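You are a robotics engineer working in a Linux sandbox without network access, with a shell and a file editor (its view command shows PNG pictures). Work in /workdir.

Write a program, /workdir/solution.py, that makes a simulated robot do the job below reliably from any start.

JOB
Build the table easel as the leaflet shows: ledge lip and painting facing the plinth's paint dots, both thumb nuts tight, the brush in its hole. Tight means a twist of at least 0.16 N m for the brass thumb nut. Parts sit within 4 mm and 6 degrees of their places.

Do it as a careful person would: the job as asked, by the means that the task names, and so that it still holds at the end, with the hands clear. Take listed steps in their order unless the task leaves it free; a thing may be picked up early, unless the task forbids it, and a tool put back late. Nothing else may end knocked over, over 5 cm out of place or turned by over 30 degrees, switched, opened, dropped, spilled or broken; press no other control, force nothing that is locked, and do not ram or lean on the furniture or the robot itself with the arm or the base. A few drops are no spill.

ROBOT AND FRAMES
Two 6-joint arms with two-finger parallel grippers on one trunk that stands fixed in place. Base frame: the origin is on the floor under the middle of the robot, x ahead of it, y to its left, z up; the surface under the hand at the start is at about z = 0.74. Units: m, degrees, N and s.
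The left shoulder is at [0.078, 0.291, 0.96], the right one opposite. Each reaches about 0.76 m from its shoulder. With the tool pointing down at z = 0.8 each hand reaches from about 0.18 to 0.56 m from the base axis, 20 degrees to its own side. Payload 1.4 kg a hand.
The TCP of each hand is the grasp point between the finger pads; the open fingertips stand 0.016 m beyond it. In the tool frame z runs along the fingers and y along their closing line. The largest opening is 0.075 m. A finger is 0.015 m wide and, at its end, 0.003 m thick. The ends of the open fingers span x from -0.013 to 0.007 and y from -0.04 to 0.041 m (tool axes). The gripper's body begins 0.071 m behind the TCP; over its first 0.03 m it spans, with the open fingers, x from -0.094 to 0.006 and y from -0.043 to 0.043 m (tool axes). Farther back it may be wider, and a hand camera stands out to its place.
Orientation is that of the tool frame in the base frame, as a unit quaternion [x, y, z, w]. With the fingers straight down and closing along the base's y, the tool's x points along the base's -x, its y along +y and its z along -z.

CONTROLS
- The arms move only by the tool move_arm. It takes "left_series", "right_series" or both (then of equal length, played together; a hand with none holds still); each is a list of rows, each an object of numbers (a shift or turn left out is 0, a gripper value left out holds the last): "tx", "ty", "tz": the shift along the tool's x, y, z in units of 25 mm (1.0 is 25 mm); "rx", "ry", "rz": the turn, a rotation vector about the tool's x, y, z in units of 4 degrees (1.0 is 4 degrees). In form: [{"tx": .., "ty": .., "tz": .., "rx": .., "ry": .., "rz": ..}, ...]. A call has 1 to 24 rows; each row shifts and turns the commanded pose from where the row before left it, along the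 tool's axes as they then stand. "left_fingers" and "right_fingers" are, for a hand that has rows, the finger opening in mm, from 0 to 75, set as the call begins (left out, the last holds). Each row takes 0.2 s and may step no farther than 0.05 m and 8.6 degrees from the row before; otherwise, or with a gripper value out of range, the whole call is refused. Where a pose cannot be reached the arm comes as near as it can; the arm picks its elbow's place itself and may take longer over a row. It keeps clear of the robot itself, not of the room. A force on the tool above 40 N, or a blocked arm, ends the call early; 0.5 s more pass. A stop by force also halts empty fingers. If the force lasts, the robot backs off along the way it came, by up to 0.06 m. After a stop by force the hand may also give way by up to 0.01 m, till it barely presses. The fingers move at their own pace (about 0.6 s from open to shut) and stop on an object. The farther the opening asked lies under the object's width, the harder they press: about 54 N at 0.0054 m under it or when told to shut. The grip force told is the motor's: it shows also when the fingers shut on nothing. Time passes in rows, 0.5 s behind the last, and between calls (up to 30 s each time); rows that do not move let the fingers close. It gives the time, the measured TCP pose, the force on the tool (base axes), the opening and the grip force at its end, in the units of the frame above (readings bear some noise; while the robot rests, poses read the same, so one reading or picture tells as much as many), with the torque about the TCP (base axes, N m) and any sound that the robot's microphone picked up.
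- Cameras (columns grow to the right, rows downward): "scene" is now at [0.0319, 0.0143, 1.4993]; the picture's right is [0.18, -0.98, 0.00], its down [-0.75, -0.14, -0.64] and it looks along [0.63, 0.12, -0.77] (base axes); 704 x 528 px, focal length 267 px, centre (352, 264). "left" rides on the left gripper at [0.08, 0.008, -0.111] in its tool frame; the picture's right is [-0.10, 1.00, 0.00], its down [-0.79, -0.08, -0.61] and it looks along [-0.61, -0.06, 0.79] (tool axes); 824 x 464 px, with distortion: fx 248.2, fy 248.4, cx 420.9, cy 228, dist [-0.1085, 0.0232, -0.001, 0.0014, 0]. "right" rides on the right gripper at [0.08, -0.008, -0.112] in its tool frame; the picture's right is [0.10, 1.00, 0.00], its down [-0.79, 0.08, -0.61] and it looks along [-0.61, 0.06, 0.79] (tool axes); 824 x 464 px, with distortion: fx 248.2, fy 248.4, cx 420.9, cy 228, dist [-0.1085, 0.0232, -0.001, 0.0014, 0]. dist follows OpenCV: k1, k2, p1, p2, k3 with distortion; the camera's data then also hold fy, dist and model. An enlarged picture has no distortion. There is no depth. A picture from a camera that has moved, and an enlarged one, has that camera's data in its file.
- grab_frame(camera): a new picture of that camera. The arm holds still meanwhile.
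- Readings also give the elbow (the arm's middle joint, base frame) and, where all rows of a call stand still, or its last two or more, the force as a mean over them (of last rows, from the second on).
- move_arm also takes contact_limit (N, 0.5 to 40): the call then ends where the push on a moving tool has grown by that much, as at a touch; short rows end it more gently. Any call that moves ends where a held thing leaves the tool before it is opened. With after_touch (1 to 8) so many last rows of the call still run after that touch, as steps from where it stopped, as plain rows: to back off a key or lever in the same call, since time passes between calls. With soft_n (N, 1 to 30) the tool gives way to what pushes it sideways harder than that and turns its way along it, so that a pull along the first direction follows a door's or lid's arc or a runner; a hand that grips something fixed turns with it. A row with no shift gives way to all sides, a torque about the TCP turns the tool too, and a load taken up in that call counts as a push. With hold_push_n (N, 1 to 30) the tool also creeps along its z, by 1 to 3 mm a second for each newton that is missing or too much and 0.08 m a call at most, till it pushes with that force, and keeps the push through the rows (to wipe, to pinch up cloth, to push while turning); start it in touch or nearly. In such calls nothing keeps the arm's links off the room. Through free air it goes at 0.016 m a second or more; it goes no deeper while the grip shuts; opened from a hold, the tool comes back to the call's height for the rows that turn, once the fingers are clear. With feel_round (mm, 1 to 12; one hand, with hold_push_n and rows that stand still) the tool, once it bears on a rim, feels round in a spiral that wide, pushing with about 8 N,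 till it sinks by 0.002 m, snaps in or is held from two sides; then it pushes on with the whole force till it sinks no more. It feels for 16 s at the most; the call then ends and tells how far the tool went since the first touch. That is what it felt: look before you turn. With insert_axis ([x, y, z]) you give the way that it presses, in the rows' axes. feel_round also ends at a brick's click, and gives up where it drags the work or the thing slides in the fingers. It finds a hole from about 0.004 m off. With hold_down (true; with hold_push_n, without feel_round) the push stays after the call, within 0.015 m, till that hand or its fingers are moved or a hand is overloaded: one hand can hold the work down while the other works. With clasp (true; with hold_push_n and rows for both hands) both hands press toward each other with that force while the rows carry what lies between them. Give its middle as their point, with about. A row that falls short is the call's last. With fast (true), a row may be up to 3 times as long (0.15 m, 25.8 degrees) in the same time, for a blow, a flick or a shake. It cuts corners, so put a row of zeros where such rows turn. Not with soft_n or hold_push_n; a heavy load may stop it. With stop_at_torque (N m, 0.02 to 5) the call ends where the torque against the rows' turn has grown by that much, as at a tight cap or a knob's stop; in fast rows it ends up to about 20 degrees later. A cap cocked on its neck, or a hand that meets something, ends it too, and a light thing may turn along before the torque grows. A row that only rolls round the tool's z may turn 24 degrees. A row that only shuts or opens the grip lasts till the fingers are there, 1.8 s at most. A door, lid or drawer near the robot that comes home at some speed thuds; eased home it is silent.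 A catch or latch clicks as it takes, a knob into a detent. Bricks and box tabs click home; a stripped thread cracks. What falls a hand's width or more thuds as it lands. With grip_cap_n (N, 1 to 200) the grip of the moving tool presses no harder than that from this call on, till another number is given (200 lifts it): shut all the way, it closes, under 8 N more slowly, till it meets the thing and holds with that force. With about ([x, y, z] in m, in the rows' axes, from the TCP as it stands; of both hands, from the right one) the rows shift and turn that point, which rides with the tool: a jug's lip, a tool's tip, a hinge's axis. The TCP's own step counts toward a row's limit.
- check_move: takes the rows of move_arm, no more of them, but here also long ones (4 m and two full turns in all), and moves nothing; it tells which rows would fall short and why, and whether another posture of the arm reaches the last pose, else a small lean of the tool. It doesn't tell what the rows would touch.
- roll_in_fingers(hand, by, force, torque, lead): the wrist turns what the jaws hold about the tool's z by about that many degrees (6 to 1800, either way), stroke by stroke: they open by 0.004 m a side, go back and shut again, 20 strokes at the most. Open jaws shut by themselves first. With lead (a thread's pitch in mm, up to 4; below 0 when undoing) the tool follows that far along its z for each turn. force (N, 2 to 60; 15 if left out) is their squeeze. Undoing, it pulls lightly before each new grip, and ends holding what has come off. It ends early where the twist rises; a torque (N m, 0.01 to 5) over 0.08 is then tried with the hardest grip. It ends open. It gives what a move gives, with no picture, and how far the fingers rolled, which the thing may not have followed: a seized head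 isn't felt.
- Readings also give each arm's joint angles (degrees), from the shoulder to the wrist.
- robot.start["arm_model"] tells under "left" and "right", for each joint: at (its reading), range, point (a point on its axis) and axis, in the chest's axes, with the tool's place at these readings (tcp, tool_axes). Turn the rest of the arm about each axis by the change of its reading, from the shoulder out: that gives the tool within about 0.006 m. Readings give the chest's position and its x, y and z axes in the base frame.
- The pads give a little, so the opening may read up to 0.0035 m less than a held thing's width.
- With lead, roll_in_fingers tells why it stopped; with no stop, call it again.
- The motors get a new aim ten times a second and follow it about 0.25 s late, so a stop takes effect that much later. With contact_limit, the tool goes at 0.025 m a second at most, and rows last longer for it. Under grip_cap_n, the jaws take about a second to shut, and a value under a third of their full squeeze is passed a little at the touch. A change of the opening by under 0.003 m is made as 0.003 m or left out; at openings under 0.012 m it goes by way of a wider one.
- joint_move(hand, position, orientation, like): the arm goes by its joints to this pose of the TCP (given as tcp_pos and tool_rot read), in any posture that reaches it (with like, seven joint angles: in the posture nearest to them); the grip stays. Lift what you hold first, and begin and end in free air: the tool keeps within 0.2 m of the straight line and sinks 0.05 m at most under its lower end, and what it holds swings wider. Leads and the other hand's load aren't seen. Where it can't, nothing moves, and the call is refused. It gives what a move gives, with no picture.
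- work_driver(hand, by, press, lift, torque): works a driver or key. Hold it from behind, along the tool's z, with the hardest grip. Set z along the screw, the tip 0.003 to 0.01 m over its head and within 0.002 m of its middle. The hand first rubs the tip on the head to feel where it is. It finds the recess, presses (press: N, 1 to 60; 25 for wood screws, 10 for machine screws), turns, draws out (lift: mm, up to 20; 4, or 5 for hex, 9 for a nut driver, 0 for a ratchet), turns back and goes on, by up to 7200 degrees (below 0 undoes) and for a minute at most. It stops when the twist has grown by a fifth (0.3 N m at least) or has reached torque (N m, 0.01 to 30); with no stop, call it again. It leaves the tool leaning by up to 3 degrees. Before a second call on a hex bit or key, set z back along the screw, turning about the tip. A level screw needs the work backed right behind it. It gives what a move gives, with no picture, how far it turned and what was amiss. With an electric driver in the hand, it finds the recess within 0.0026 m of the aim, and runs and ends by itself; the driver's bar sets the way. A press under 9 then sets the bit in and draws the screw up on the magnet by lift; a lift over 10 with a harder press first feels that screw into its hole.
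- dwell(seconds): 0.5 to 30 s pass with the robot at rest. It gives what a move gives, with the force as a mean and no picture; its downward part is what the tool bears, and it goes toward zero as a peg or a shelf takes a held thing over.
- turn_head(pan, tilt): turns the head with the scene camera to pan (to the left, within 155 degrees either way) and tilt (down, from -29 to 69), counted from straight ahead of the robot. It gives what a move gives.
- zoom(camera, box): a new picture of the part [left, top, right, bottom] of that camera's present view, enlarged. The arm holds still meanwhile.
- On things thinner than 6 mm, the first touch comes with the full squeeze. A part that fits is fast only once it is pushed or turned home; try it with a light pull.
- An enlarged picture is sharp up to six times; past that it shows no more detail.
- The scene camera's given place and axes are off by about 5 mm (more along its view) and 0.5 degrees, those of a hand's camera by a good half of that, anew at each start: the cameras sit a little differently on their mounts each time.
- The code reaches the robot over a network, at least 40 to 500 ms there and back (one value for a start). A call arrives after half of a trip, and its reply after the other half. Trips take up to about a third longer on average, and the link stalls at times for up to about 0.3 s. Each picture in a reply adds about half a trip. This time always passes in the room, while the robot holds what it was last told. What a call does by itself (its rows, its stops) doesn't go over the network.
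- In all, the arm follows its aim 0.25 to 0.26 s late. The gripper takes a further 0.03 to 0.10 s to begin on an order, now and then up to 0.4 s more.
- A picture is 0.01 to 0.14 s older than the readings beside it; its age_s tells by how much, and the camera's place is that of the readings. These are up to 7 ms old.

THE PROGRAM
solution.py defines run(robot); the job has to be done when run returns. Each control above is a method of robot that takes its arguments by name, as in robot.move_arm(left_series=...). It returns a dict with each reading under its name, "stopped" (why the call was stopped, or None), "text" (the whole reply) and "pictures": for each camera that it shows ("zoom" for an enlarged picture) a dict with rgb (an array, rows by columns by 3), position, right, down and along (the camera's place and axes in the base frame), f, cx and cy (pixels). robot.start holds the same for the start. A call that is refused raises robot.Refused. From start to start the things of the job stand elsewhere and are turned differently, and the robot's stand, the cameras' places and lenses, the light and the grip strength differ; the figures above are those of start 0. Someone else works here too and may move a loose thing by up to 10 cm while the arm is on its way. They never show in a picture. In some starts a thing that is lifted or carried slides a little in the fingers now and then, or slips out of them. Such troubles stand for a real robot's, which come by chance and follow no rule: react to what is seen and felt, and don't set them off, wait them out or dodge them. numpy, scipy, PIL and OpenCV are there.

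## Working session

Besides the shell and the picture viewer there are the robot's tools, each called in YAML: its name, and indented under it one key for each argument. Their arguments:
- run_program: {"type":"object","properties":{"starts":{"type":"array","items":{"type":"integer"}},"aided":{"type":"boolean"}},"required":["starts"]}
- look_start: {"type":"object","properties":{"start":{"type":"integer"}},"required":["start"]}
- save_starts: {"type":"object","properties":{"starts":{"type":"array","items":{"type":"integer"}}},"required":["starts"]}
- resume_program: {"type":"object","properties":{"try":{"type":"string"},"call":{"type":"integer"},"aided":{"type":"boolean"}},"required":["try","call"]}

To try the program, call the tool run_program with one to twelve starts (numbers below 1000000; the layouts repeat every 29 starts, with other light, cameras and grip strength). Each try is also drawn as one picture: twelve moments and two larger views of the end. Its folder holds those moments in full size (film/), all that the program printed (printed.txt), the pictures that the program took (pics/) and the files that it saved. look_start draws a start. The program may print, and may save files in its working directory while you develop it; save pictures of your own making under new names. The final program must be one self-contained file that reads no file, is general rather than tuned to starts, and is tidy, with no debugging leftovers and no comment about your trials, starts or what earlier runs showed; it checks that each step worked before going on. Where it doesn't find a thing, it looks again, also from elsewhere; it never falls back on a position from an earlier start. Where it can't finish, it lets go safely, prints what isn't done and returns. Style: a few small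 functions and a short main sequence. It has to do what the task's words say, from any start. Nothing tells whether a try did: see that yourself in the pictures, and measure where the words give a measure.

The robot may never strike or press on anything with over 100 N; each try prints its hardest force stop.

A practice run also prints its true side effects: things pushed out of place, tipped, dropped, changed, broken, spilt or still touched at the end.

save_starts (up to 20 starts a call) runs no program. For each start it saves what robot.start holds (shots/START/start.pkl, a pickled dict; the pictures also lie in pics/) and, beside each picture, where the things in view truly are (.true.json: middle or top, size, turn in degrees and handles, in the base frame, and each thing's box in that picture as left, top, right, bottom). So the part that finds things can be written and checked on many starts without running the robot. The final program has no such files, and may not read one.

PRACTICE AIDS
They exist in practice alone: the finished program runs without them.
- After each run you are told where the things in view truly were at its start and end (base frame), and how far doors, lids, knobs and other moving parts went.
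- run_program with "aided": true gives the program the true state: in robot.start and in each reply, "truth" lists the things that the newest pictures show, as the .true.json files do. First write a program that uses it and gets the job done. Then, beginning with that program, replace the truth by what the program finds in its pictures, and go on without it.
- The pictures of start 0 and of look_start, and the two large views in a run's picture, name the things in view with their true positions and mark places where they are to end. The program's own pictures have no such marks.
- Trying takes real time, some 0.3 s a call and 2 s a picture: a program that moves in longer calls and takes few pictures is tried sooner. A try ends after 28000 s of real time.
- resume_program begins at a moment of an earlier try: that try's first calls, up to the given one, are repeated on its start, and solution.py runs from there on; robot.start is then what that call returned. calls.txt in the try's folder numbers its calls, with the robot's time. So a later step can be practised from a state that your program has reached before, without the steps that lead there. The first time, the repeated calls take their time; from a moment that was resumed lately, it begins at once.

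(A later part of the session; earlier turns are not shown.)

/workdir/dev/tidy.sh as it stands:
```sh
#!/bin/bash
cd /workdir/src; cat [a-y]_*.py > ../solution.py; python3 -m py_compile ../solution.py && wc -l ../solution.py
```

run_program:
  starts: [268,279,283,285,286,280,288,262,265,270,273,282]
  aided: false

```text
start 268: the program ran to its end; ended at 1690 s after 893 calls; force stops 0; side effects: none; picture: runs/049_start268/film.png
truly, at the start (base frame, m): easel upright middle [0.425, -0.208, 0.764], turned -105.0 degrees; square spacer middle [0.339, -0.014, 0.752], turned 54.0 degrees; easel upright middle [0.485, -0.208, 0.764], turned -105.0 degrees; square spacer middle [0.55, -0.19, 0.76], turned 132.0 degrees; easel ledge middle [0.4, 0.444, 0.766], turned -102.0 degrees; painted canvas middle [0.634, 0.378, 0.798], turned -92.0 degrees; grooved clamp bar middle [0.488, 0.383, 0.764], turned -92.0 degrees; top rail middle [0.558, 0.38, 0.761], turned -92.0 degrees; chubby brush middle [0.625, -0.265, 0.815], turned -90.0 degrees; brass thumb nut middle [0.506, -0.066, 0.749], turned 67.0 degrees; brass thumb nut middle [0.674, -0.283, 0.749], turned -78.0 degrees; easel plinth middle [0.525, 0.095, 0.753], turned -90.0 degrees; ledge board middle [0.503, 0.382, 0.751], turned -92.0 degrees; upright board middle [0.505, -0.205, 0.755], turned -90.0 degrees
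truly, at the end (base frame, m): easel upright middle [0.376, 0.011, 0.849], turned -1.0 degrees; square spacer middle [0.375, 0.18, 0.778], turned -90.0 degrees; easel upright middle [0.375, 0.18, 0.849], turned -1.0 degrees; square spacer middle [0.376, 0.01, 0.778], turned -180.0 degrees; easel ledge middle [0.365, 0.095, 0.8], turned -90.0 degrees; painted canvas middle [0.375, 0.096, 0.848], turned -90.0 degrees; grooved clamp bar middle [0.375, 0.095, 0.901], turned 90.0 degrees; top rail middle [0.375, 0.096, 0.931], turned 91.0 degrees; chubby brush middle [0.307, 0.01, 0.813], turned 61.0 degrees; brass thumb nut middle [0.376, 0.011, 0.943], turned 2.0 degrees; brass thumb nut middle [0.375, 0.18, 0.943], turned 143.0 degrees; ledge board middle [0.506, 0.406, 0.751], turned -103.0 degrees
A nut is tightened to 0.35 N m.
A nut is tightened to 0.32 N m.
The easel is built.
1 troubles

start 279: the program ran to its end; ended at 1587 s after 855 calls; force stops 0; side effects: none; picture: runs/049_start279/film.png
truly, at the start (base frame, m): easel upright middle [0.275, -0.208, 0.764], turned -93.0 degrees; square spacer middle [0.348, -0.063, 0.756], turned -112.0 degrees; easel upright middle [0.335, -0.214, 0.764], turned -93.0 degrees; square spacer middle [0.387, -0.213, 0.76], turned 9.0 degrees; easel ledge middle [0.258, 0.384, 0.766], turned 98.0 degrees; painted canvas middle [0.486, 0.395, 0.798], turned -90.0 degrees; grooved clamp bar middle [0.34, 0.395, 0.764], turned -90.0 degrees; top rail middle [0.41, 0.395, 0.761], turned -90.0 degrees; chubby brush middle [0.469, -0.284, 0.815], turned -95.0 degrees; brass thumb nut middle [0.218, -0.022, 0.747], turned 80.0 degrees; brass thumb nut middle [0.572, -0.214, 0.747], turned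 56.0 degrees; easel plinth middle [0.375, 0.095, 0.753], turned -90.0 degrees; upright board middle [0.355, -0.213, 0.755], turned -95.0 degrees; ledge board middle [0.355, 0.395, 0.751], turned -90.0 degrees; easel leaflet middle [0.694, 0.101, 0.873], turned -94.0 degrees
truly, at the end (base frame, m): easel upright middle [0.4, 0.01, 0.849], turned -1.0 degrees; easel upright middle [0.4, 0.18, 0.849], turned -2.0 degrees; easel ledge middle [0.389, 0.095, 0.8], turned -90.0 degrees; painted canvas middle [0.4, 0.094, 0.848], turned -90.0 degrees; grooved clamp bar middle [0.4, 0.095, 0.901], turned 90.0 degrees; top rail middle [0.399, 0.095, 0.931], turned 90.0 degrees; chubby brush middle [0.329, 0.01, 0.813], turned 43.0 degrees; brass thumb nut middle [0.4, 0.18, 0.943], turned -31.0 degrees; brass thumb nut middle [0.4, 0.01, 0.943], turned 67.0 degrees; ledge board middle [0.355, 0.395, 0.751], turned -90.0 degrees; upright board middle [0.356, -0.213, 0.755], turned -95.0 degrees
A nut is tightened to 0.32 N m.
A nut is tightened to 0.32 N m.
The easel is built.
0 troubles

start 283: the program ran to its end; ended at 1871 s after 840 calls; force stops 0; side effects: none; picture: runs/049_start283/film.png
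truly, at the start (base frame, m): easel upright middle [0.275, -0.208, 0.764], turned -64.0 degrees; square spacer middle [0.455, -0.22, 0.76], turned -20.0 degrees; easel upright middle [0.335, -0.208, 0.764], turned -64.0 degrees; square spacer middle [0.376, -0.196, 0.76], turned -26.0 degrees; easel ledge middle [0.252, 0.385, 0.766], turned -94.0 degrees; painted canvas middle [0.478, 0.369, 0.798], turned -94.0 degrees; grooved clamp bar middle [0.323, 0.435, 0.764], turned 87.0 degrees; top rail middle [0.403, 0.374, 0.761], turned -94.0 degrees; chubby brush middle [0.475, -0.265, 0.815], turned -90.0 degrees; brass thumb nut middle [0.224, -0.138, 0.755], turned 162.0 degrees; brass thumb nut middle [0.562, -0.221, 0.747], turned -45.0 degrees; easel plinth middle [0.375, 0.095, 0.753], turned -90.0 degrees; ledge board middle [0.348, 0.378, 0.751], turned -94.0 degrees; upright board middle [0.355, -0.205, 0.755], turned -90.0 degrees; easel leaflet middle [0.677, 0.095, 0.873], turned -103.0 degrees
truly, at the end (base frame, m): easel upright middle [0.4, 0.18, 0.849], turned -1.0 degrees; easel upright middle [0.4, 0.01, 0.849], turned -2.0 degrees; easel ledge middle [0.389, 0.095, 0.8], turned -90.0 degrees; painted canvas middle [0.4, 0.096, 0.848], turned -90.0 degrees; grooved clamp bar middle [0.4, 0.095, 0.901], turned -90.0 degrees; top rail middle [0.4, 0.094, 0.931], turned 90.0 degrees; chubby brush middle [0.33, 0.01, 0.813], turned 45.0 degrees; brass thumb nut middle [0.4, 0.18, 0.943], turned -145.0 degrees; brass thumb nut middle [0.4, 0.01, 0.943], turned -14.0 degrees; ledge board middle [0.348, 0.378, 0.751], turned -94.0 degrees; upright board middle [0.355, -0.205, 0.755], turned -90.0 degrees
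A nut is tightened to 0.31 N m.
A nut is tightened to 0.36 N m.
The easel is built.
0 troubles

start 285: the program ran to its end; ended at 1411 s after 791 calls; force stops 0; side effects: none; picture: runs/049_start285/film.png
truly, at the start (base frame, m): easel upright middle [0.275, -0.208, 0.764], turned -85.0 degrees; square spacer middle [0.249, -0.058, 0.756], turned -139.0 degrees; easel upright middle [0.335, -0.208, 0.764], turned -85.0 degrees; square spacer middle [0.39, -0.212, 0.76], turned 77.0 degrees; easel ledge middle [0.259, 0.395, 0.766], turned -90.0 degrees; painted canvas middle [0.486, 0.395, 0.798], turned -90.0 degrees; grooved clamp bar middle [0.34, 0.395, 0.764], turned -90.0 degrees; top rail middle [0.41, 0.395, 0.761], turned -90.0 degrees; chubby brush middle [0.475, -0.265, 0.815], turned -90.0 degrees; brass thumb nut middle [0.576, -0.359, 0.747], turned 125.0 degrees; brass thumb nut middle [0.566, -0.181, 0.747], turned 131.0 degrees; easel plinth middle [0.375, 0.095, 0.753], turned -90.0 degrees; upright board middle [0.355, -0.205, 0.755], turned -90.0 degrees; ledge board middle [0.355, 0.395, 0.751], turned -90.0 degrees; easel leaflet middle [0.709, 0.143, 0.873], turned -103.0 degrees
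truly, at the end (base frame, m): easel upright middle [0.4, 0.01, 0.849], turned -1.0 degrees; square spacer middle [0.4, 0.18, 0.778], turned 0.0 degrees; easel upright middle [0.4, 0.18, 0.849], turned -2.0 degrees; square spacer middle [0.4, 0.01, 0.778], turned 90.0 degrees; easel ledge middle [0.389, 0.095, 0.8], turned -90.0 degrees; painted canvas middle [0.4, 0.094, 0.848], turned -90.0 degrees; grooved clamp bar middle [0.4, 0.095, 0.901], turned 90.0 degrees; top rail middle [0.399, 0.095, 0.931], turned 90.0 degrees; chubby brush middle [0.33, 0.01, 0.813], turned 18.0 degrees; brass thumb nut middle [0.4, 0.01, 0.943], turned 155.0 degrees; brass thumb nut middle [0.4, 0.18, 0.943], turned -20.0 degrees; ledge board middle [0.355, 0.395, 0.751], turned -90.0 degrees; upright board middle [0.354, -0.205, 0.755], turned -90.0 degrees
A nut is tightened to 0.32 N m.
Setback: the nut was not where it had been.
A nut is tightened to 0.33 N m.
The easel is built.
1 troubles

start 286: the program ran to its end; ended at 1547 s after 812 calls; force stops 0; side effects: none; picture: runs/049_start286/film.png
truly, at the start (base frame, m): easel upright middle [0.375, -0.208, 0.764], turned -89.0 degrees; square spacer middle [0.307, -0.034, 0.752], turned -152.0 degrees; easel upright middle [0.435, -0.208, 0.764], turned -89.0 degrees; square spacer middle [0.505, -0.225, 0.76], turned -90.0 degrees; easel ledge middle [0.352, 0.471, 0.766], turned -97.0 degrees; painted canvas middle [0.575, 0.414, 0.798], turned -89.0 degrees; grooved clamp bar middle [0.429, 0.412, 0.764], turned -89.0 degrees; top rail middle [0.499, 0.413, 0.761], turned -89.0 degrees; chubby brush middle [0.575, -0.265, 0.815], turned -90.0 degrees; brass thumb nut middle [0.307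, 0.044, 0.747], turned -170.0 degrees; brass thumb nut middle [0.642, -0.172, 0.747], turned 89.0 degrees; ledge board middle [0.444, 0.413, 0.751], turned -89.0 degrees; upright board middle [0.455, -0.205, 0.755], turned -90.0 degrees
truly, at the end (base frame, m): easel upright middle [0.372, 0.183, 0.849], turned -2.0 degrees; easel upright middle [0.37, 0.013, 0.849], turned -2.0 degrees; easel ledge middle [0.36, 0.098, 0.8], turned -91.0 degrees; painted canvas middle [0.372, 0.098, 0.848], turned -90.0 degrees; grooved clamp bar middle [0.371, 0.098, 0.901], turned 89.0 degrees; top rail middle [0.371, 0.097, 0.931], turned 90.0 degrees; chubby brush middle [0.301, 0.013, 0.813], turned 40.0 degrees; brass thumb nut middle [0.372, 0.183, 0.943], turned 97.0 degrees; brass thumb nut middle [0.37, 0.013, 0.943], turned 21.0 degrees; ledge board middle [0.443, 0.414, 0.751], turned -90.0 degrees; upright board middle [0.455, -0.205, 0.755], turned -90.0 degrees
A nut is tightened to 0.35 N m.
A nut is tightened to 0.32 N m.
The easel is built.
0 troubles

start 280: the program ran to its end; ended at 1611 s after 833 calls; force stops 0; side effects: none; picture: runs/049_start280/film.png
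truly, at the start (base frame, m): easel upright middle [0.275, -0.258, 0.764], turned -113.0 degrees; square spacer middle [0.189, 0.117, 0.752], turned 76.0 degrees; easel upright middle [0.335, -0.258, 0.764], turned -113.0 degrees; square spacer middle [0.405, -0.275, 0.76], turned -90.0 degrees; easel ledge middle [0.256, 0.37, 0.766], turned -94.0 degrees; painted canvas middle [0.483, 0.354, 0.798], turned -94.0 degrees; grooved clamp bar middle [0.337, 0.364, 0.764], turned -94.0 degrees; top rail middle [0.407, 0.36, 0.761], turned -94.0 degrees; chubby brush middle [0.475, -0.315, 0.815], turned -90.0 degrees; brass thumb nut middle [0.524, -0.356, 0.749], turned -56.0 degrees; brass thumb nut middle [0.571, -0.29, 0.747], turned 21.0 degrees; ledge board middle [0.352, 0.363, 0.751], turned -94.0 degrees; upright board middle [0.355, -0.255, 0.755], turned -90.0 degrees
truly, at the end (base frame, m): easel upright middle [0.4, 0.13, 0.849], turned -2.0 degrees; square spacer middle [0.4, 0.13, 0.778], turned 180.0 degrees; easel upright middle [0.4, -0.04, 0.849], turned -1.0 degrees; square spacer middle [0.4, -0.04, 0.778], turned 90.0 degrees; easel ledge middle [0.389, 0.045, 0.8], turned -90.0 degrees; painted canvas middle [0.4, 0.046, 0.848], turned -91.0 degrees; grooved clamp bar middle [0.4, 0.045, 0.901], turned 90.0 degrees; top rail middle [0.4, 0.045, 0.931], turned 91.0 degrees; chubby brush middle [0.331, -0.04, 0.813], turned -79.0 degrees; brass thumb nut middle [0.4, 0.13, 0.943], turned 155.0 degrees; brass thumb nut middle [0.4, -0.04, 0.943], turned -90.0 degrees; upright board middle [0.355, -0.255, 0.755], turned -90.0 degrees; ledge board middle [0.352, 0.363, 0.751], turned -94.0 degrees
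Setback: the spacer was not found.
A nut is tightened to 0.36 N m.
A nut is tightened to 0.32 N m.
The easel is built.
2 troubles

start 288: the program ran to its end; ended at 1647 s after 796 calls; force stops 0; side effects: none; picture: runs/049_start288/film.png
truly, at the start (base frame, m): easel upright middle [0.285, -0.27, 0.764], turned -90.0 degrees; square spacer middle [0.208, 0.08, 0.752], turned 71.0 degrees; easel upright middle [0.345, -0.268, 0.764], turned -90.0 degrees; square spacer middle [0.398, -0.281, 0.76], turned -175.0 degrees; easel ledge middle [0.258, 0.389, 0.766], turned -82.0 degrees; painted canvas middle [0.485, 0.365, 0.798], turned -86.0 degrees; grooved clamp bar middle [0.34, 0.355, 0.764], turned -86.0 degrees; top rail middle [0.41, 0.36, 0.761], turned -86.0 degrees; chubby brush middle [0.486, -0.321, 0.815], turned -89.0 degrees; brass thumb nut middle [0.233, -0.145, 0.755], turned 164.0 degrees; brass thumb nut middle [0.507, -0.283, 0.755], turned -94.0 degrees; easel plinth middle [0.375, 0.045, 0.753], turned -90.0 degrees; upright board middle [0.365, -0.264, 0.755], turned -89.0 degrees; ledge board middle [0.355, 0.356, 0.751], turned -86.0 degrees; easel leaflet middle [0.669, 0.046, 0.873], turned -92.0 degrees
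truly, at the end (base frame, m): easel upright middle [0.4, 0.129, 0.849], turned -3.0 degrees; square spacer middle [0.4, 0.129, 0.778], turned 180.0 degrees; easel upright middle [0.396, -0.041, 0.849], turned -2.0 degrees; easel ledge middle [0.387, 0.044, 0.8], turned -91.0 degrees; painted canvas middle [0.398, 0.045, 0.848], turned -91.0 degrees; grooved clamp bar middle [0.398, 0.044, 0.901], turned 89.0 degrees; top rail middle [0.397, 0.044, 0.931], turned 89.0 degrees; chubby brush middle [0.327, -0.04, 0.813], turned -45.0 degrees; brass thumb nut middle [0.4, 0.129, 0.943], turned 55.0 degrees; brass thumb nut middle [0.396, -0.041, 0.943], turned -40.0 degrees; upright board middle [0.364, -0.265, 0.755], turned -89.0 degrees; ledge board middle [0.355, 0.356, 0.751], turned -86.0 degrees
Setback: no grasp brings the ledge to its seat.
A nut is tightened to 0.38 N m.
A nut is tightened to 0.33 N m.
The easel is built.
1 troubles

start 262: the program ran to its end; ended at 1514 s after 815 calls; force stops 0; side effects: none; picture: runs/049_start262/film.png
truly, at the start (base frame, m): easel upright middle [0.375, -0.308, 0.764], turned -89.0 degrees; square spacer middle [0.353, -0.036, 0.752], turned 79.0 degrees; easel upright middle [0.435, -0.308, 0.764], turned -89.0 degrees; square spacer middle [0.505, -0.325, 0.76], turned -90.0 degrees; easel ledge middle [0.349, 0.312, 0.766], turned -93.0 degrees; painted canvas middle [0.575, 0.3, 0.798], turned -93.0 degrees; grooved clamp bar middle [0.43, 0.308, 0.764], turned -93.0 degrees; top rail middle [0.499, 0.304, 0.761], turned -93.0 degrees; chubby brush middle [0.575, -0.365, 0.815], turned -90.0 degrees; brass thumb nut middle [0.455, -0.151, 0.747], turned 18.0 degrees; brass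 thumb nut middle [0.662, -0.326, 0.747], turned 98.0 degrees; ledge board middle [0.445, 0.307, 0.751], turned -93.0 degrees; upright board middle [0.455, -0.305, 0.755], turned -90.0 degrees
truly, at the end (base frame, m): easel upright middle [0.388, 0.08, 0.849], turned -2.0 degrees; square spacer middle [0.388, 0.08, 0.778], turned -90.0 degrees; easel upright middle [0.387, -0.089, 0.849], turned -2.0 degrees; square spacer middle [0.387, -0.09, 0.778], turned 89.0 degrees; easel ledge middle [0.377, -0.004, 0.8], turned -91.0 degrees; painted canvas middle [0.388, -0.004, 0.848], turned -91.0 degrees; grooved clamp bar middle [0.388, -0.005, 0.901], turned -91.0 degrees; top rail middle [0.387, -0.005, 0.931], turned -90.0 degrees; chubby brush middle [0.318, -0.089, 0.813], turned 47.0 degrees; brass thumb nut middle [0.387, -0.089, 0.943], turned 96.0 degrees; brass thumb nut middle [0.388, 0.08, 0.943], turned 50.0 degrees; upright board middle [0.456, -0.305, 0.755], turned -90.0 degrees
A nut is tightened to 0.32 N m.
A nut is tightened to 0.40 N m.
The easel is built.
1 troubles

start 265: the program ran to its end; ended at 1587 s after 845 calls; force stops 0; side effects: none; picture: runs/049_start265/film.png
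truly, at the start (base frame, m): easel upright middle [0.325, -0.158, 0.764], turned -44.0 degrees; square spacer middle [0.231, 0.124, 0.752], turned 46.0 degrees; easel upright middle [0.385, -0.158, 0.764], turned -44.0 degrees; square spacer middle [0.455, -0.175, 0.76], turned -90.0 degrees; easel ledge middle [0.302, 0.449, 0.766], turned -95.0 degrees; painted canvas middle [0.529, 0.43, 0.798], turned -95.0 degrees; grooved clamp bar middle [0.383, 0.443, 0.764], turned -95.0 degrees; top rail middle [0.453, 0.437, 0.761], turned -95.0 degrees; chubby brush middle [0.525, -0.215, 0.815], turned -90.0 degrees; brass thumb nut middle [0.267, -0.161, 0.755], turned -115.0 degrees; brass thumb nut middle [0.623, -0.21, 0.747], turned 130.0 degrees; easel plinth middle [0.425, 0.145, 0.753], turned -90.0 degrees; ledge board middle [0.398, 0.441, 0.751], turned -95.0 degrees; upright board middle [0.405, -0.155, 0.755], turned -90.0 degrees; easel leaflet middle [0.747, 0.159, 0.873], turned -92.0 degrees
truly, at the end (base frame, m): easel upright middle [0.384, 0.229, 0.849], turned 0.0 degrees; easel upright middle [0.386, 0.06, 0.849], turned -1.0 degrees; easel ledge middle [0.374, 0.144, 0.8], turned -89.0 degrees; painted canvas middle [0.385, 0.144, 0.848], turned -90.0 degrees; grooved clamp bar middle [0.385, 0.145, 0.901], turned 90.0 degrees; top rail middle [0.385, 0.145, 0.931], turned 91.0 degrees; chubby brush middle [0.316, 0.058, 0.813], turned 75.0 degrees; brass thumb nut middle [0.384, 0.229, 0.943], turned 160.0 degrees; brass thumb nut middle [0.386, 0.06, 0.943], turned -111.0 degrees; ledge board middle [0.398, 0.441, 0.751], turned -95.0 degrees; upright board middle [0.405, -0.155, 0.755], turned -90.0 degrees
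Setback: the left arm stopped: stopped in row 5 (left hand): the held thing left the tool; the commanded pose is now the measured one.
A nut is tightened to 0.35 N m.
A nut is tightened to 0.34 N m.
The easel is built.
1 troubles

start 270: the program ran to its end; ended at 1757 s after 797 calls; force stops 0; side effects: none; picture: runs/049_start270/film.png
truly, at the start (base frame, m): easel upright middle [0.275, -0.158, 0.764], turned -87.0 degrees; square spacer middle [0.409, 0.001, 0.752], turned -2.0 degrees; easel upright middle [0.335, -0.158, 0.764], turned -87.0 degrees; square spacer middle [0.381, -0.183, 0.76], turned -169.0 degrees; easel ledge middle [0.254, 0.429, 0.766], turned -88.0 degrees; painted canvas middle [0.481, 0.437, 0.798], turned -88.0 degrees; grooved clamp bar middle [0.335, 0.432, 0.764], turned -88.0 degrees; top rail middle [0.405, 0.434, 0.761], turned -88.0 degrees; chubby brush middle [0.475, -0.215, 0.815], turned -90.0 degrees; brass thumb nut middle [0.644, -0.085, 0.747], turned -77.0 degrees; brass thumb nut middle [0.551, -0.198, 0.747], turned -165.0 degrees; easel plinth middle [0.375, 0.145, 0.753], turned -90.0 degrees; ledge board middle [0.35, 0.432, 0.751], turned -88.0 degrees; upright board middle [0.355, -0.155, 0.755], turned -90.0 degrees; easel leaflet middle [0.688, 0.195, 0.873], turned -91.0 degrees
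truly, at the end (base frame, m): easel upright middle [0.4, 0.23, 0.849], turned -2.0 degrees; square spacer middle [0.4, 0.23, 0.778], turned -89.0 degrees; easel upright middle [0.4, 0.06, 0.849], turned -2.0 degrees; square spacer middle [0.4, 0.06, 0.778], turned -90.0 degrees; easel ledge middle [0.389, 0.145, 0.8], turned -90.0 degrees; painted canvas middle [0.4, 0.145, 0.848], turned -90.0 degrees; grooved clamp bar middle [0.4, 0.145, 0.901], turned 90.0 degrees; top rail middle [0.401, 0.145, 0.931], turned 90.0 degrees; chubby brush middle [0.33, 0.06, 0.813], turned -41.0 degrees; brass thumb nut middle [0.4, 0.06, 0.943], turned 178.0 degrees; brass thumb nut middle [0.4, 0.23, 0.943], turned 93.0 degrees; ledge board middle [0.35, 0.432, 0.751], turned -88.0 degrees; upright board middle [0.355, -0.155, 0.755], turned -90.0 degrees
Setback: out of reach of the right arm.
A nut is tightened to 0.36 N m.
A nut is tightened to 0.31 N m.
The easel is built.
1 troubles

start 273: the program ran to its end; ended at 1521 s after 807 calls; force stops 0; side effects: none; picture: runs/049_start273/film.png
truly, at the start (base frame, m): easel upright middle [0.323, -0.213, 0.764], turned -46.0 degrees; square spacer middle [0.556, -0.317, 0.76], turned 84.0 degrees; easel upright middle [0.383, -0.216, 0.764], turned -46.0 degrees; square spacer middle [0.423, -0.252, 0.76], turned -150.0 degrees; easel ledge middle [0.298, 0.388, 0.766], turned -89.0 degrees; painted canvas middle [0.525, 0.394, 0.798], turned -89.0 degrees; grooved clamp bar middle [0.379, 0.39, 0.764], turned -89.0 degrees; top rail middle [0.449, 0.392, 0.761], turned -89.0 degrees; chubby brush middle [0.52, -0.279, 0.815], turned -92.0 degrees; brass thumb nut middle [0.249, -0.197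, 0.755], turned 131.0 degrees; brass thumb nut middle [0.612, -0.208, 0.747], turned -39.0 degrees; easel plinth middle [0.425, 0.095, 0.753], turned -90.0 degrees; upright board middle [0.403, -0.214, 0.755], turned -92.0 degrees; ledge board middle [0.394, 0.391, 0.751], turned -89.0 degrees
truly, at the end (base frame, m): easel upright middle [0.369, 0.181, 0.849], turned 89.0 degrees; easel upright middle [0.369, 0.011, 0.849], turned 88.0 degrees; easel ledge middle [0.358, 0.096, 0.8], turned -90.0 degrees; painted canvas middle [0.369, 0.095, 0.848], turned -90.0 degrees; grooved clamp bar middle [0.369, 0.096, 0.901], turned 90.0 degrees; top rail middle [0.37, 0.096, 0.931], turned -90.0 degrees; chubby brush middle [0.299, 0.01, 0.813], turned -45.0 degrees; brass thumb nut middle [0.369, 0.181, 0.943], turned 18.0 degrees; brass thumb nut middle [0.369, 0.011, 0.943], turned -38.0 degrees; ledge board middle [0.394, 0.391, 0.751], turned -89.0 degrees; upright board middle [0.402, -0.213, 0.755], turned -92.0 degrees
Setback: the right arm stopped: stopped in row 5 (right hand): the held thing left the tool; the commanded pose is now the measured one.
A nut is tightened to 0.31 N m.
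A nut is tightened to 0.31 N m.
The easel is built.
1 troubles

start 282: the program ran to its end; ended at 1978 s after 895 calls; force stops 0; side effects: none; picture: runs/049_start282/film.png
truly, at the start (base frame, m): easel upright middle [0.375, -0.308, 0.764], turned -96.0 degrees; square spacer middle [0.299, -0.129, 0.752], turned -146.0 degrees; easel upright middle [0.435, -0.308, 0.764], turned -96.0 degrees; square spacer middle [0.498, -0.26, 0.76], turned 150.0 degrees; easel ledge middle [0.352, 0.277, 0.766], turned -90.0 degrees; painted canvas middle [0.579, 0.277, 0.798], turned -90.0 degrees; grooved clamp bar middle [0.433, 0.277, 0.764], turned -90.0 degrees; top rail middle [0.503, 0.277, 0.761], turned -90.0 degrees; chubby brush middle [0.575, -0.365, 0.815], turned -90.0 degrees; brass thumb nut middle [0.333, -0.062, 0.747], turned -166.0 degrees; brass thumb nut middle [0.622, -0.284, 0.751], turned -80.0 degrees; easel plinth middle [0.475, -0.005, 0.753], turned -90.0 degrees; ledge board middle [0.448, 0.277, 0.751], turned -90.0 degrees; upright board middle [0.455, -0.305, 0.755], turned -90.0 degrees
truly, at the end (base frame, m): easel upright middle [0.378, -0.091, 0.849], turned -1.0 degrees; square spacer middle [0.376, 0.079, 0.778], turned -179.0 degrees; easel upright middle [0.376, 0.079, 0.849], turned 0.0 degrees; square spacer middle [0.377, -0.091, 0.778], turned -180.0 degrees; easel ledge middle [0.366, -0.006, 0.8], turned -89.0 degrees; painted canvas middle [0.377, -0.006, 0.848], turned -89.0 degrees; grooved clamp bar middle [0.377, -0.006, 0.901], turned 90.0 degrees; top rail middle [0.377, -0.007, 0.931], turned 91.0 degrees; chubby brush middle [0.308, -0.092, 0.813], turned -49.0 degrees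; brass thumb nut middle [0.376, 0.079, 0.943], turned -112.0 degrees; brass thumb nut middle [0.378, -0.091, 0.943], turned -178.0 degrees; upright board middle [0.455, -0.305, 0.755], turned -90.0 degrees
A nut is tightened to 0.35 N m.
A nut is tightened to 0.35 N m.
The easel is built.
0 troubles
```

```bash
cd /workdir; dev/tidy.sh; grep -H "TROUBLE\|REPLY\|DROP" runs/049_*/log.txt | grep -v "torque grew\|on purpose" | cut -c6-210 | head -60
```

```text
1931 ../solution.py
049_start262/log.txt:[341 592s]    REPLY move_arm stopped in row 5 (left hand): the held thing left the tool; the commanded pose is now the  {} [('left', [-4.4, 61.5, 0.0, 42.3, 72.3, 62.3, -79.9], [-1.0, 
049_start262/log.txt:[341 592s] TROUBLE the left arm stopped: stopped in row 5 (left hand): the held thing left the tool; the commanded pose is now the measured one ['line', 'follow', '_t', 'trace', 'send'
049_start265/log.txt:[498 837s]    REPLY move_arm stopped in row 5 (left hand): the held thing left the tool; the commanded pose is now the  {} [('left', [56.9, 56.8, 0.0, 46.9, 65.1, 82.2, -32.4], [1.8, -
049_start265/log.txt:[498 837s] TROUBLE the left arm stopped: stopped in row 5 (left hand): the held thing left the tool; the commanded pose is now the measured one ['travel', 'follow', '_t', 'trace', 'sen
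049_start268/log.txt:[110 217s] TROUBLE the nut was not found ['main', 'run', 'attempt', 'find_rest', 'locate']
049_start270/log.txt:[459 902s] TROUBLE out of reach of the right arm ['fit', 'insert', 'enter', 'line_up', 'line', 'joints']
049_start273/log.txt:[99 191s]    REPLY move_arm stopped in row 5 (right hand): the held thing left the tool; the commanded pose is now the {} [('right', [-0.1, 15.0, 0.0, 131.7, 19.7, 67.9, 68.1], [-0.4, 
049_start273/log.txt:[99 191s] TROUBLE the right arm stopped: stopped in row 5 (right hand): the held thing left the tool; the commanded pose is now the measured one ['travel', 'follow', '_t', 'trace', 'se
049_start280/log.txt:[106 213s] TROUBLE the spacer was not found ['main', 'run', 'attempt', 'find_rest', 'locate']
049_start280/log.txt:[222 434s] TROUBLE the spacer was not found ['run', 'attempt', 'fit', 'next_part', 'locate']
049_start283/log.txt:[637 1375s]    REPLY move_arm None {'the right forearm leant on something, up to 9 N': ''} [('right', [21.7, 75.1, 0.0, 34.5, 72.3, 110.0, -78.5], [-6.9, -4.0, 1.1])]
049_start283/log.txt:[639 1378s]    REPLY move_arm None {'the right forearm leant on something, up to 10 N': ''} [('right', [21.5, 76.0, 0.0, 39.0, 67.5, 110.0, -79.0], [2.3, 1.8, 1.3])]
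049_start285/log.txt:[617 1041s] TROUBLE the nut was not where it had been ['attempt', 'fasten', 'fit', 'pick']
049_start288/log.txt:[309 631s] TROUBLE no grasp brings the ledge to its seat ['run', 'main', 'run', 'attempt', 'fit']
```

```bash
cd /workdir; echo 288; grep -n "choose ledge\|PICKED ledge\|SETDOWN\|SEATED\|TROUBLE\|CAL " runs/049_start288/log.txt | cut -c1-170 | sed -n 1,40p; echo 283; grep -n -B12 -A10 "up to 9 N" runs/049_start283/log.txt | cut -c1-170
```

```text
288
41:[48 96s] CAL left [1.0 -1.9 -0.3 0.4 -0.8 -0.1 0.0 0.3 0.2 1.6 0.7 -2.7 0.3 0.4 0.2 1.1 -2.0 -0.4] [374.8 39.8 766.0]
53:[76 151s] CAL right [0.2 -0.7 -0.0 -0.4 -0.5 -0.3 -0.1 0.1 0.2 2.0 -0.2 -1.8 0.2 0.6 0.5 0.0 -0.9 -0.1] [374.6 40.7 766.0]
95:[109 209s] SEATED upright [23.2 -84.7 83.9] [0.3 1.8 0.9 0.4 0.2 0.7]
133:[145 275s] SEATED upright [25.4 85.4 82.8] [0.4 -0.4 -0.2 -0.2 0.1 0.3]
191:[188 355s] SEATED spacer [25.0 85.4 12.2] [-0.0 0.4 0.2 0.0 0.1 1.3]
233:[226 426s] SEATED spacer [25.0 -85.1 12.0] [-0.1 0.0 -0.0 -0.3 0.1 0.1]
235:[226 426s]   choose ledge [269.1 385.3 761.6] 0.0 inf left tilt 24 skew 0
236:[226 426s]   choose ledge [269.1 385.3 761.6] None 1.1 left tilt 24 skew 0
237:[226 426s]   choose ledge [269.1 385.3 761.6] None 1.1 left tilt 24 skew 0
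242:[238 455s] PICKED ledge left w 53.5 [-10.7 3.4 6.8]
245:[246 476s] SETDOWN ledge [539.9 76.8 747.6 0.0 0.0 5.7]
246:[246 476s]   choose ledge [539.9 76.8 747.6] 0.0 3.5 left tilt 10 skew 0
249:[250 486s]   choose ledge [526.8 7.3 747.7] 0.0 inf left tilt 24 skew 0
250:[250 486s]   choose ledge [526.8 7.3 747.7] None 1.9 right tilt 14 skew 0
251:[250 486s]   choose ledge [526.8 7.3 747.7] None 1.9 right tilt 14 skew 0
256:[261 511s] PICKED ledge right w 53.5 [-10.7 -1.9 9.0]
257:[261 511s] PICKED ledge right w 53.5 [-10.7 -1.9 9.0]
260:[269 536s] SETDOWN ledge [316.0 -479.5 747.6 0.0 0.0 78.3]
261:[269 536s]   choose ledge [316.0 -479.5 747.6] 0.0 inf left tilt 24 skew 0
262:[269 536s]   choose ledge [316.0 -479.5 747.6] None 0.8 right tilt 0 skew 0
263:[269 536s]   choose ledge [316.0 -479.5 747.6] None 0.8 right tilt 0 skew 0
268:[278 548s] PICKED ledge right w 53.5 [-10.7 -0.3 9.3]
271:[287 578s] SETDOWN ledge [237.0 20.5 747.6 -0.0 -0.0 -179.8]
272:[287 578s]   choose ledge [237.0 20.5 747.6] 0.0 inf left tilt 24 skew 0
273:[287 578s]   choose ledge [237.0 20.5 747.6] None 0.8 left tilt 0 skew 0
274:[287 578s]   choose ledge [237.0 20.5 747.6] None 0.8 left tilt 0 skew 0
281:[298 602s] PICKED ledge left w 53.5 [-10.7 -3.4 10.2]
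285:[309 631s] SETDOWN ledge [518.4 52.3 747.6 0.0 0.0 -9.3]
286:[309 631s] TROUBLE no grasp brings the ledge to its seat ['run', 'main', 'run', 'attempt', 'fit']
287:[309 631s]   choose ledge [518.4 52.3 747.6] 0.0 3.5 left tilt 10 skew 0
294:[322 658s] PICKED ledge left w 53.5 [-10.6 16.6 8.5]
352:[355 706s] SEATED ledge [24.3 0.3 31.6] [-0.7 0.3 -0.4 -0.1 -0.2 -0.3]
398:[396 773s] SEATED canvas [24.5 0.4 80.5] [-0.5 0.4 -1.5 -0.1 -0.3 -0.1]
472:[443 842s] SEATED clamp bar [25.3 0.1 134.3] [0.3 0.1 -0.7 -0.2 0.1 -0.1]
520:[480 903s] SEATED rail [25.3 -0.5 165.0] [-0.3 0.5 0.0 0.1 -0.1 -0.6]
562:[514 959s] SEATED nut [24.3 -85.4 183.7] [-0.4 0.7 -1.3 -0.0 0.0 -0.0]
600:[626 1249s] SEATED nut [24.6 -85.1 177.3] [-0.1 0.4 -7.7 0.5 -0.4 -88.9]
640:[660 1307s] SEATED nut [24.9 84.7 183.8] [0.3 -0.1 -1.2 0.0 -0.0 -0.0]
678:[755 1571s] SEATED nut [24.7 84.9 177.8] [0.1 -0.3 -7.2 0.1 -0.2 91.2]
715:[794 1637s] SEATED brush [-44.4 -85.3 45.8] [-0.3 -0.6 -1.7 -0.1 0.3 -0.1]
283
624-[608 1310s]   stroke False [0.4 -0.3 -2.0] [2.9 4.2 -2.3] 0.06
625-[612 1320s]   settle 0 [-1.1 0.6 2.1] [-0.1 0.0 -0.2] droop [-2.6 2.6 -2.6 0.0 -0.3 0.3]
626-[614 1328s]   stroke False [-0.7 0.7 2.4] [3.9 4.0 2.1] 0.09
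627-[620 1343s]   settle 2 [-0.5 -0.5 1.0] [0.0 0.0 -0.0] droop [-2.4 2.9 -5.0 0.1 -0.2 0.2]
628-[622 1346s]    REPLY move_arm stopped in row 3 (left hand): the torque grew by the amount asked; the commanded pose is n {} []
629-[628 1355s]   stroke True [-0.3 -0.6 0.5] [-0.5 0.4 0.6] 0.21 0.11 0.23 0.27 0.33 0.37 0.42
630-[632 1360s]   obs nut left v229 OK 0.89 [0.3 -1.6 0.2 0.3 0.2 0.0] -> [396.3 177.5 944.0]
631-[632 1360s]   inspect nut 1 [0.5 -0.7 -7.0] [0.2 -0.0 -75.3]
632-[632 1360s] SEATED nut [25.5 84.2 178.0] [-0.6 -0.7 -7.0 0.2 -0.0 -75.3]
633-[632 1360s] STEP 14 fasten [2] cpu 117
634-[632 1360s]   choose nut [554.4 -222.9 751.7] -85.0 0.2 right tilt 21 skew 0
635-[636 1371s]   obs nut right v230 OK 0.81 [5.4 1.0 -2.1 -49.9 0.1 13.1] -> [560.0 -222.0 750.0]
636:[637 1375s]    REPLY move_arm None {'the right forearm leant on something, up to 9 N': ''} [('right', [21.7, 75.1, 0.0, 34.5, 72.3, 110.0, -78.5], [-6.9, -4.0, 1.1])]
637-[638 1375s]   obs nut right v231 OK 0.76 [-0.1 -0.6 1.0 -0.1 -0.1 0.0] -> [559.8 -222.4 750.3]
638-[639 1378s]    REPLY move_arm None {'the right forearm leant on something, up to 10 N': ''} [('right', [21.5, 76.0, 0.0, 39.0, 67.5, 110.0, -79.0], [2.3, 1.8, 1.3])]
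639-[641 1383s]   settle 2 [0.5 -1.4 1.1] [0.1 0.1 0.1] droop [-0.2 0.7 1.6 0.1 0.1 0.1]
640-[644 1387s]   obs nut right v232 OK 0.76 [0.3 -1.8 -0.0 0.6 0.2 0.2] -> [560.7 -224.4 780.1]
641-[644 1387s] PICKED nut right w 26.2 [-0.1 4.3 12.9]
642-[645 1387s]   obs plinth scene v233 OK 0.87 [-0.2 0.4 -0.1 -0.0 0.1 0.0] -> [370.9 93.4 766.0]
643-[648 1397s]   obs nut right v234 OK 0.70 [-0.2 0.3 0.3 0.4 -0.1 -0.0] -> [396.1 6.5 972.0]
644-[649 1403s]   watch left True [355.8 277.7 1051.1]
645-[652 1403s]   obs rail right v235 OK 0.98 [1.2 1.4 1.4 -1.4 -1.5 -0.8] -> [396.0 94.3 931.1]
646-[652 1403s]   obs rail left v236 OK 0.92 [0.2 -2.2 -0.7 0.3 1.0 -0.0] -> [396.6 93.3 931.0]
```

```bash
cd /workdir; echo 280; grep -n "search spacer\|TROUBLE\|watch\|STEP" runs/049_start280/log.txt | cut -c1-130 | sed -n 1,75p; echo 270;  grep -n -B12 -A12 "TROUBLE" runs/049_start270/log.txt | cut -c1-150
```

```text
280
1:[0 0s] STEP 0 survey [] cpu 1
22:[16 6s]   search spacer scene v1 0.97 [404.6 -272.9 759.3 -1.4 0.3 180.0]
23:[17 6s]   search spacer scene v15 1.00 [404.4 -273.5 759.3 -0.7 -0.3 89.8]
24:[17 6s]   search spacer scene v1 0.21 None
34:[21 6s] STEP 1 g [] cpu 37
46:[50 102s] STEP 2 g [] cpu 42
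58:[78 153s] STEP 3 find_rest [] cpu 44
59:[79 153s]   search spacer scene v40 0.37 None
60:[83 153s]   search spacer scene v41 0.23 None
61:[84 162s]   watch left True [219.9 15.0 1068.2]
62:[85 162s]   search spacer left v45 0.42 None
63:[86 166s]   watch left True [376.4 113.0 950.5]
64:[87 166s]   search spacer left v46 0.26 None
65:[88 169s]   watch left True [265.7 191.4 1109.6]
66:[89 169s]   search spacer left v47 0.35 None
67:[90 174s]   watch left True [498.6 232.8 1152.8]
68:[91 174s]   search spacer left v48 0.49 None
69:[93 184s]   watch right True [316.9 -386.2 1012.2]
70:[94 184s]   search spacer right v49 0.44 None
71:[95 191s]   watch right True [331.6 -220.2 994.5]
72:[96 191s]   search spacer right v50 0.00 None
73:[98 198s]   watch left True [325.3 295.7 1097.4]
74:[99 198s]   search spacer left v51 0.27 None
75:[100 202s]   watch left True [452.6 402.6 1146.8]
76:[101 202s]   search spacer left v52 0.00 None
77:[103 209s]   watch right True [124.6 -371.1 1113.7]
78:[104 209s]   search spacer right v53 0.46 None
79:[105 213s]   watch right True [367.9 -356.2 1082.0]
80:[106 213s]   search spacer right v54 0.00 None
81:[106 213s] TROUBLE the spacer was not found ['main', 'run', 'attempt', 'find_rest', 'locate']
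86:[114 229s]   watch right True [467.3 -354.7 1163.2]
89:[116 229s] STEP 4 g [] cpu 66
92:[117 229s] STEP 5 fit ['upright'] cpu 66
105:[131 262s]   watch left True [366.2 245.2 855.8]
135:[152 286s] STEP 6 fit ['upright', 2] cpu 73
144:[171 334s]   watch left True [334.3 424.4 865.1]
169:[189 358s] STEP 7 fit ['spacer'] cpu 79
170:[193 370s]   search spacer scene v92 0.40 None
171:[197 370s]   search spacer scene v93 0.26 None
172:[198 378s]   watch left True [190.6 179.9 1125.6]
173:[199 378s]   search spacer left v97 0.47 None
174:[200 382s]   watch left True [384.6 178.6 1065.4]
175:[201 382s]   search spacer left v98 0.50 None
176:[202 387s]   watch left True [314.2 443.5 1061.8]
177:[203 387s]   search spacer left v99 0.45 None
178:[204 391s]   watch left True [519.3 262.2 1166.5]
179:[205 391s]   search spacer left v100 0.00 None
180:[207 399s]   watch right True [152.4 -194.3 1108.9]
181:[208 399s]   search spacer right v101 0.49 None
182:[209 404s]   watch right True [460.8 -300.5 1145.3]
183:[210 404s]   search spacer right v102 0.42 None
184:[212 413s]   watch left True [138.4 555.7 1021.2]
185:[213 413s]   search spacer left v103 0.45 None
186:[214 418s]   watch left True [425.5 460.1 1150.9]
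187:[215 418s]   search spacer left v104 0.59 [473.8 366.6 800.3 69.9 -78.9 -67.1]
188:[216 418s]   search spacer left v105 0.52 [473.8 366.6 800.3 69.9 -78.9 -67.1]
189:[216 418s]   search spacer left v104 0.65 [470.2 336.5 799.0 66.8 -73.4 -70.8]
190:[217 418s]   search spacer left v106 0.46 [470.2 336.5 799.0 66.8 -73.4 -70.8]
191:[217 418s]   search spacer left v104 0.00 None
192:[219 430s]   watch right True [184.3 -282.3 1077.7]
193:[220 430s]   search spacer right v107 0.49 None
194:[221 434s]   watch right True [376.3 -330.8 1062.4]
195:[222 434s]   search spacer right v108 0.00 None
196:[222 434s] TROUBLE the spacer was not found ['run', 'attempt', 'fit', 'next_part', 'locate']
197:[224 437s]   search spacer scene v109 0.41 None
198:[228 437s]   search spacer scene v110 0.24 None
199:[229 446s]   watch left True [286.2 361.2 1086.2]
200:[230 446s]   search spacer left v114 0.92 [187.0 118.9 751.4 0.2 1.3 75.0]
201:[231 446s]   search spacer left v115 0.81 [187.5 118.9 752.2 1.2 0.2 165.5]
214:[247 488s]   watch left True [188.3 53.5 1077.9]
259:[278 526s] STEP 8 fit ['spacer', 2] cpu 110
268:[293 559s]   watch right True [186.1 15.7 1104.0]
312:[323 594s] STEP 9 fit ['ledge'] cpu 116
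334:[357 664s]   watch right True [134.6 -141.1 1166.3]
390:[386 698s] STEP 10 fit ['canvas'] cpu 127
270
536-[452 889s]   obs nut right v212 OK 0.95 [0.2 -0.1 -0.5 -0.7 0.4 0.1] -> [548.0 -203.3 779.5]
537-[452 889s] PICKED nut right w 27.0 [-1.5 -1.6 12.6]
538-[453 889s]   obs plinth scene v213 OK 0.85 [-0.4 0.0 0.3 -0.0 0.0 0.0] -> [375.0 141.5 766.0]
539-[455 896s]   obs nut right v214 OK 0.98 [0.1 -0.0 0.1 2.2 -2.7 0.0] -> [397.6 54.4 971.2]
540-[456 902s]   watch left True [260.3 270.5 1043.3]
541-[459 902s]   obs rail right v215 OK 0.96 [0.2 0.8 -0.6 0.1 0.6 0.2] -> [400.4 142.0 930.9]
542-[459 902s]   obs rail left v216 OK 0.93 [-0.2 -1.5 0.4 -0.2 0.0 -0.3] -> [400.3 141.4 931.1]
543-[459 902s]   obs rail scene v217 OK 0.86 [0.5 -1.4 0.1 0.1 0.1 -0.0] -> [400.9 140.3 931.2]
544-[459 902s]   obs nut right v215 OK 0.99 [0.6 0.6 -0.3 0.5 -0.9 -0.1] -> [398.5 53.5 971.1]
545-[459 902s]   obs nut left v216 OK 0.97 [-0.2 -0.4 -0.0 0.2 -0.1 0.3] -> [398.4 53.4 971.1]
546-[459 902s]   obs nut scene v217 OK 0.84 [-0.0 0.1 0.1 -0.2 -0.0 0.0] -> [398.4 53.5 971.1]
547-[459 902s]   inspect nut 3 [-2.2 -1.6 20.1] [1.8 -2.1 -0.3]
548:[459 902s] TROUBLE out of reach of the right arm ['fit', 'insert', 'enter', 'line_up', 'line', 'joints']
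549-[461 906s]   obs plinth scene v218 OK 0.82 [-0.2 -0.2 0.2 0.1 -0.1 0.0] -> [375.0 141.6 766.0]
550-[464 919s]   obs nut right v219 OK 0.98 [0.1 0.3 -0.2 -0.0 -0.1 -0.0] -> [260.8 163.7 783.3]
551-[468 929s] SETDOWN nut [262.7 163.5 747.5 0.0 0.0 27.4]
552-[468 929s]   choose nut [262.7 163.5 747.5] 85.0 0.2 left tilt 6 skew 0
553-[468 929s]   choose nut [262.7 163.5 747.5] -85.0 0.3 left tilt 14 skew 0
554-[468 929s]   choose nut [644.8 -90.5 748.1] 85.0 1.4 right tilt 49 skew 0
555-[468 929s]   choose nut [644.8 -90.5 748.1] -85.0 1.1 right tilt 35 skew 0
556-[468 929s]   choose nut [262.7 163.5 747.5] 85.0 0.2 left tilt 6 skew 0
557-[474 950s]   obs nut left v220 OK 0.80 [-0.4 0.5 1.1 -0.1 -0.0 -3.7] -> [262.4 163.6 747.9]
558-[476 953s]   obs nut left v221 OK 0.82 [0.4 1.1 1.0 0.4 0.1 -0.8] -> [262.4 163.8 748.1]
559-[477 956s]   settle 0 [-1.5 1.1 -0.3] [0.0 -0.0 0.1] droop [-1.4 6.2 -1.0 0.0 0.0 0.0]
560-[480 960s]   obs nut left v222 OK 0.81 [-0.1 1.3 1.0 0.9 -0.1 -0.0] -> [261.3 164.7 784.5]
```

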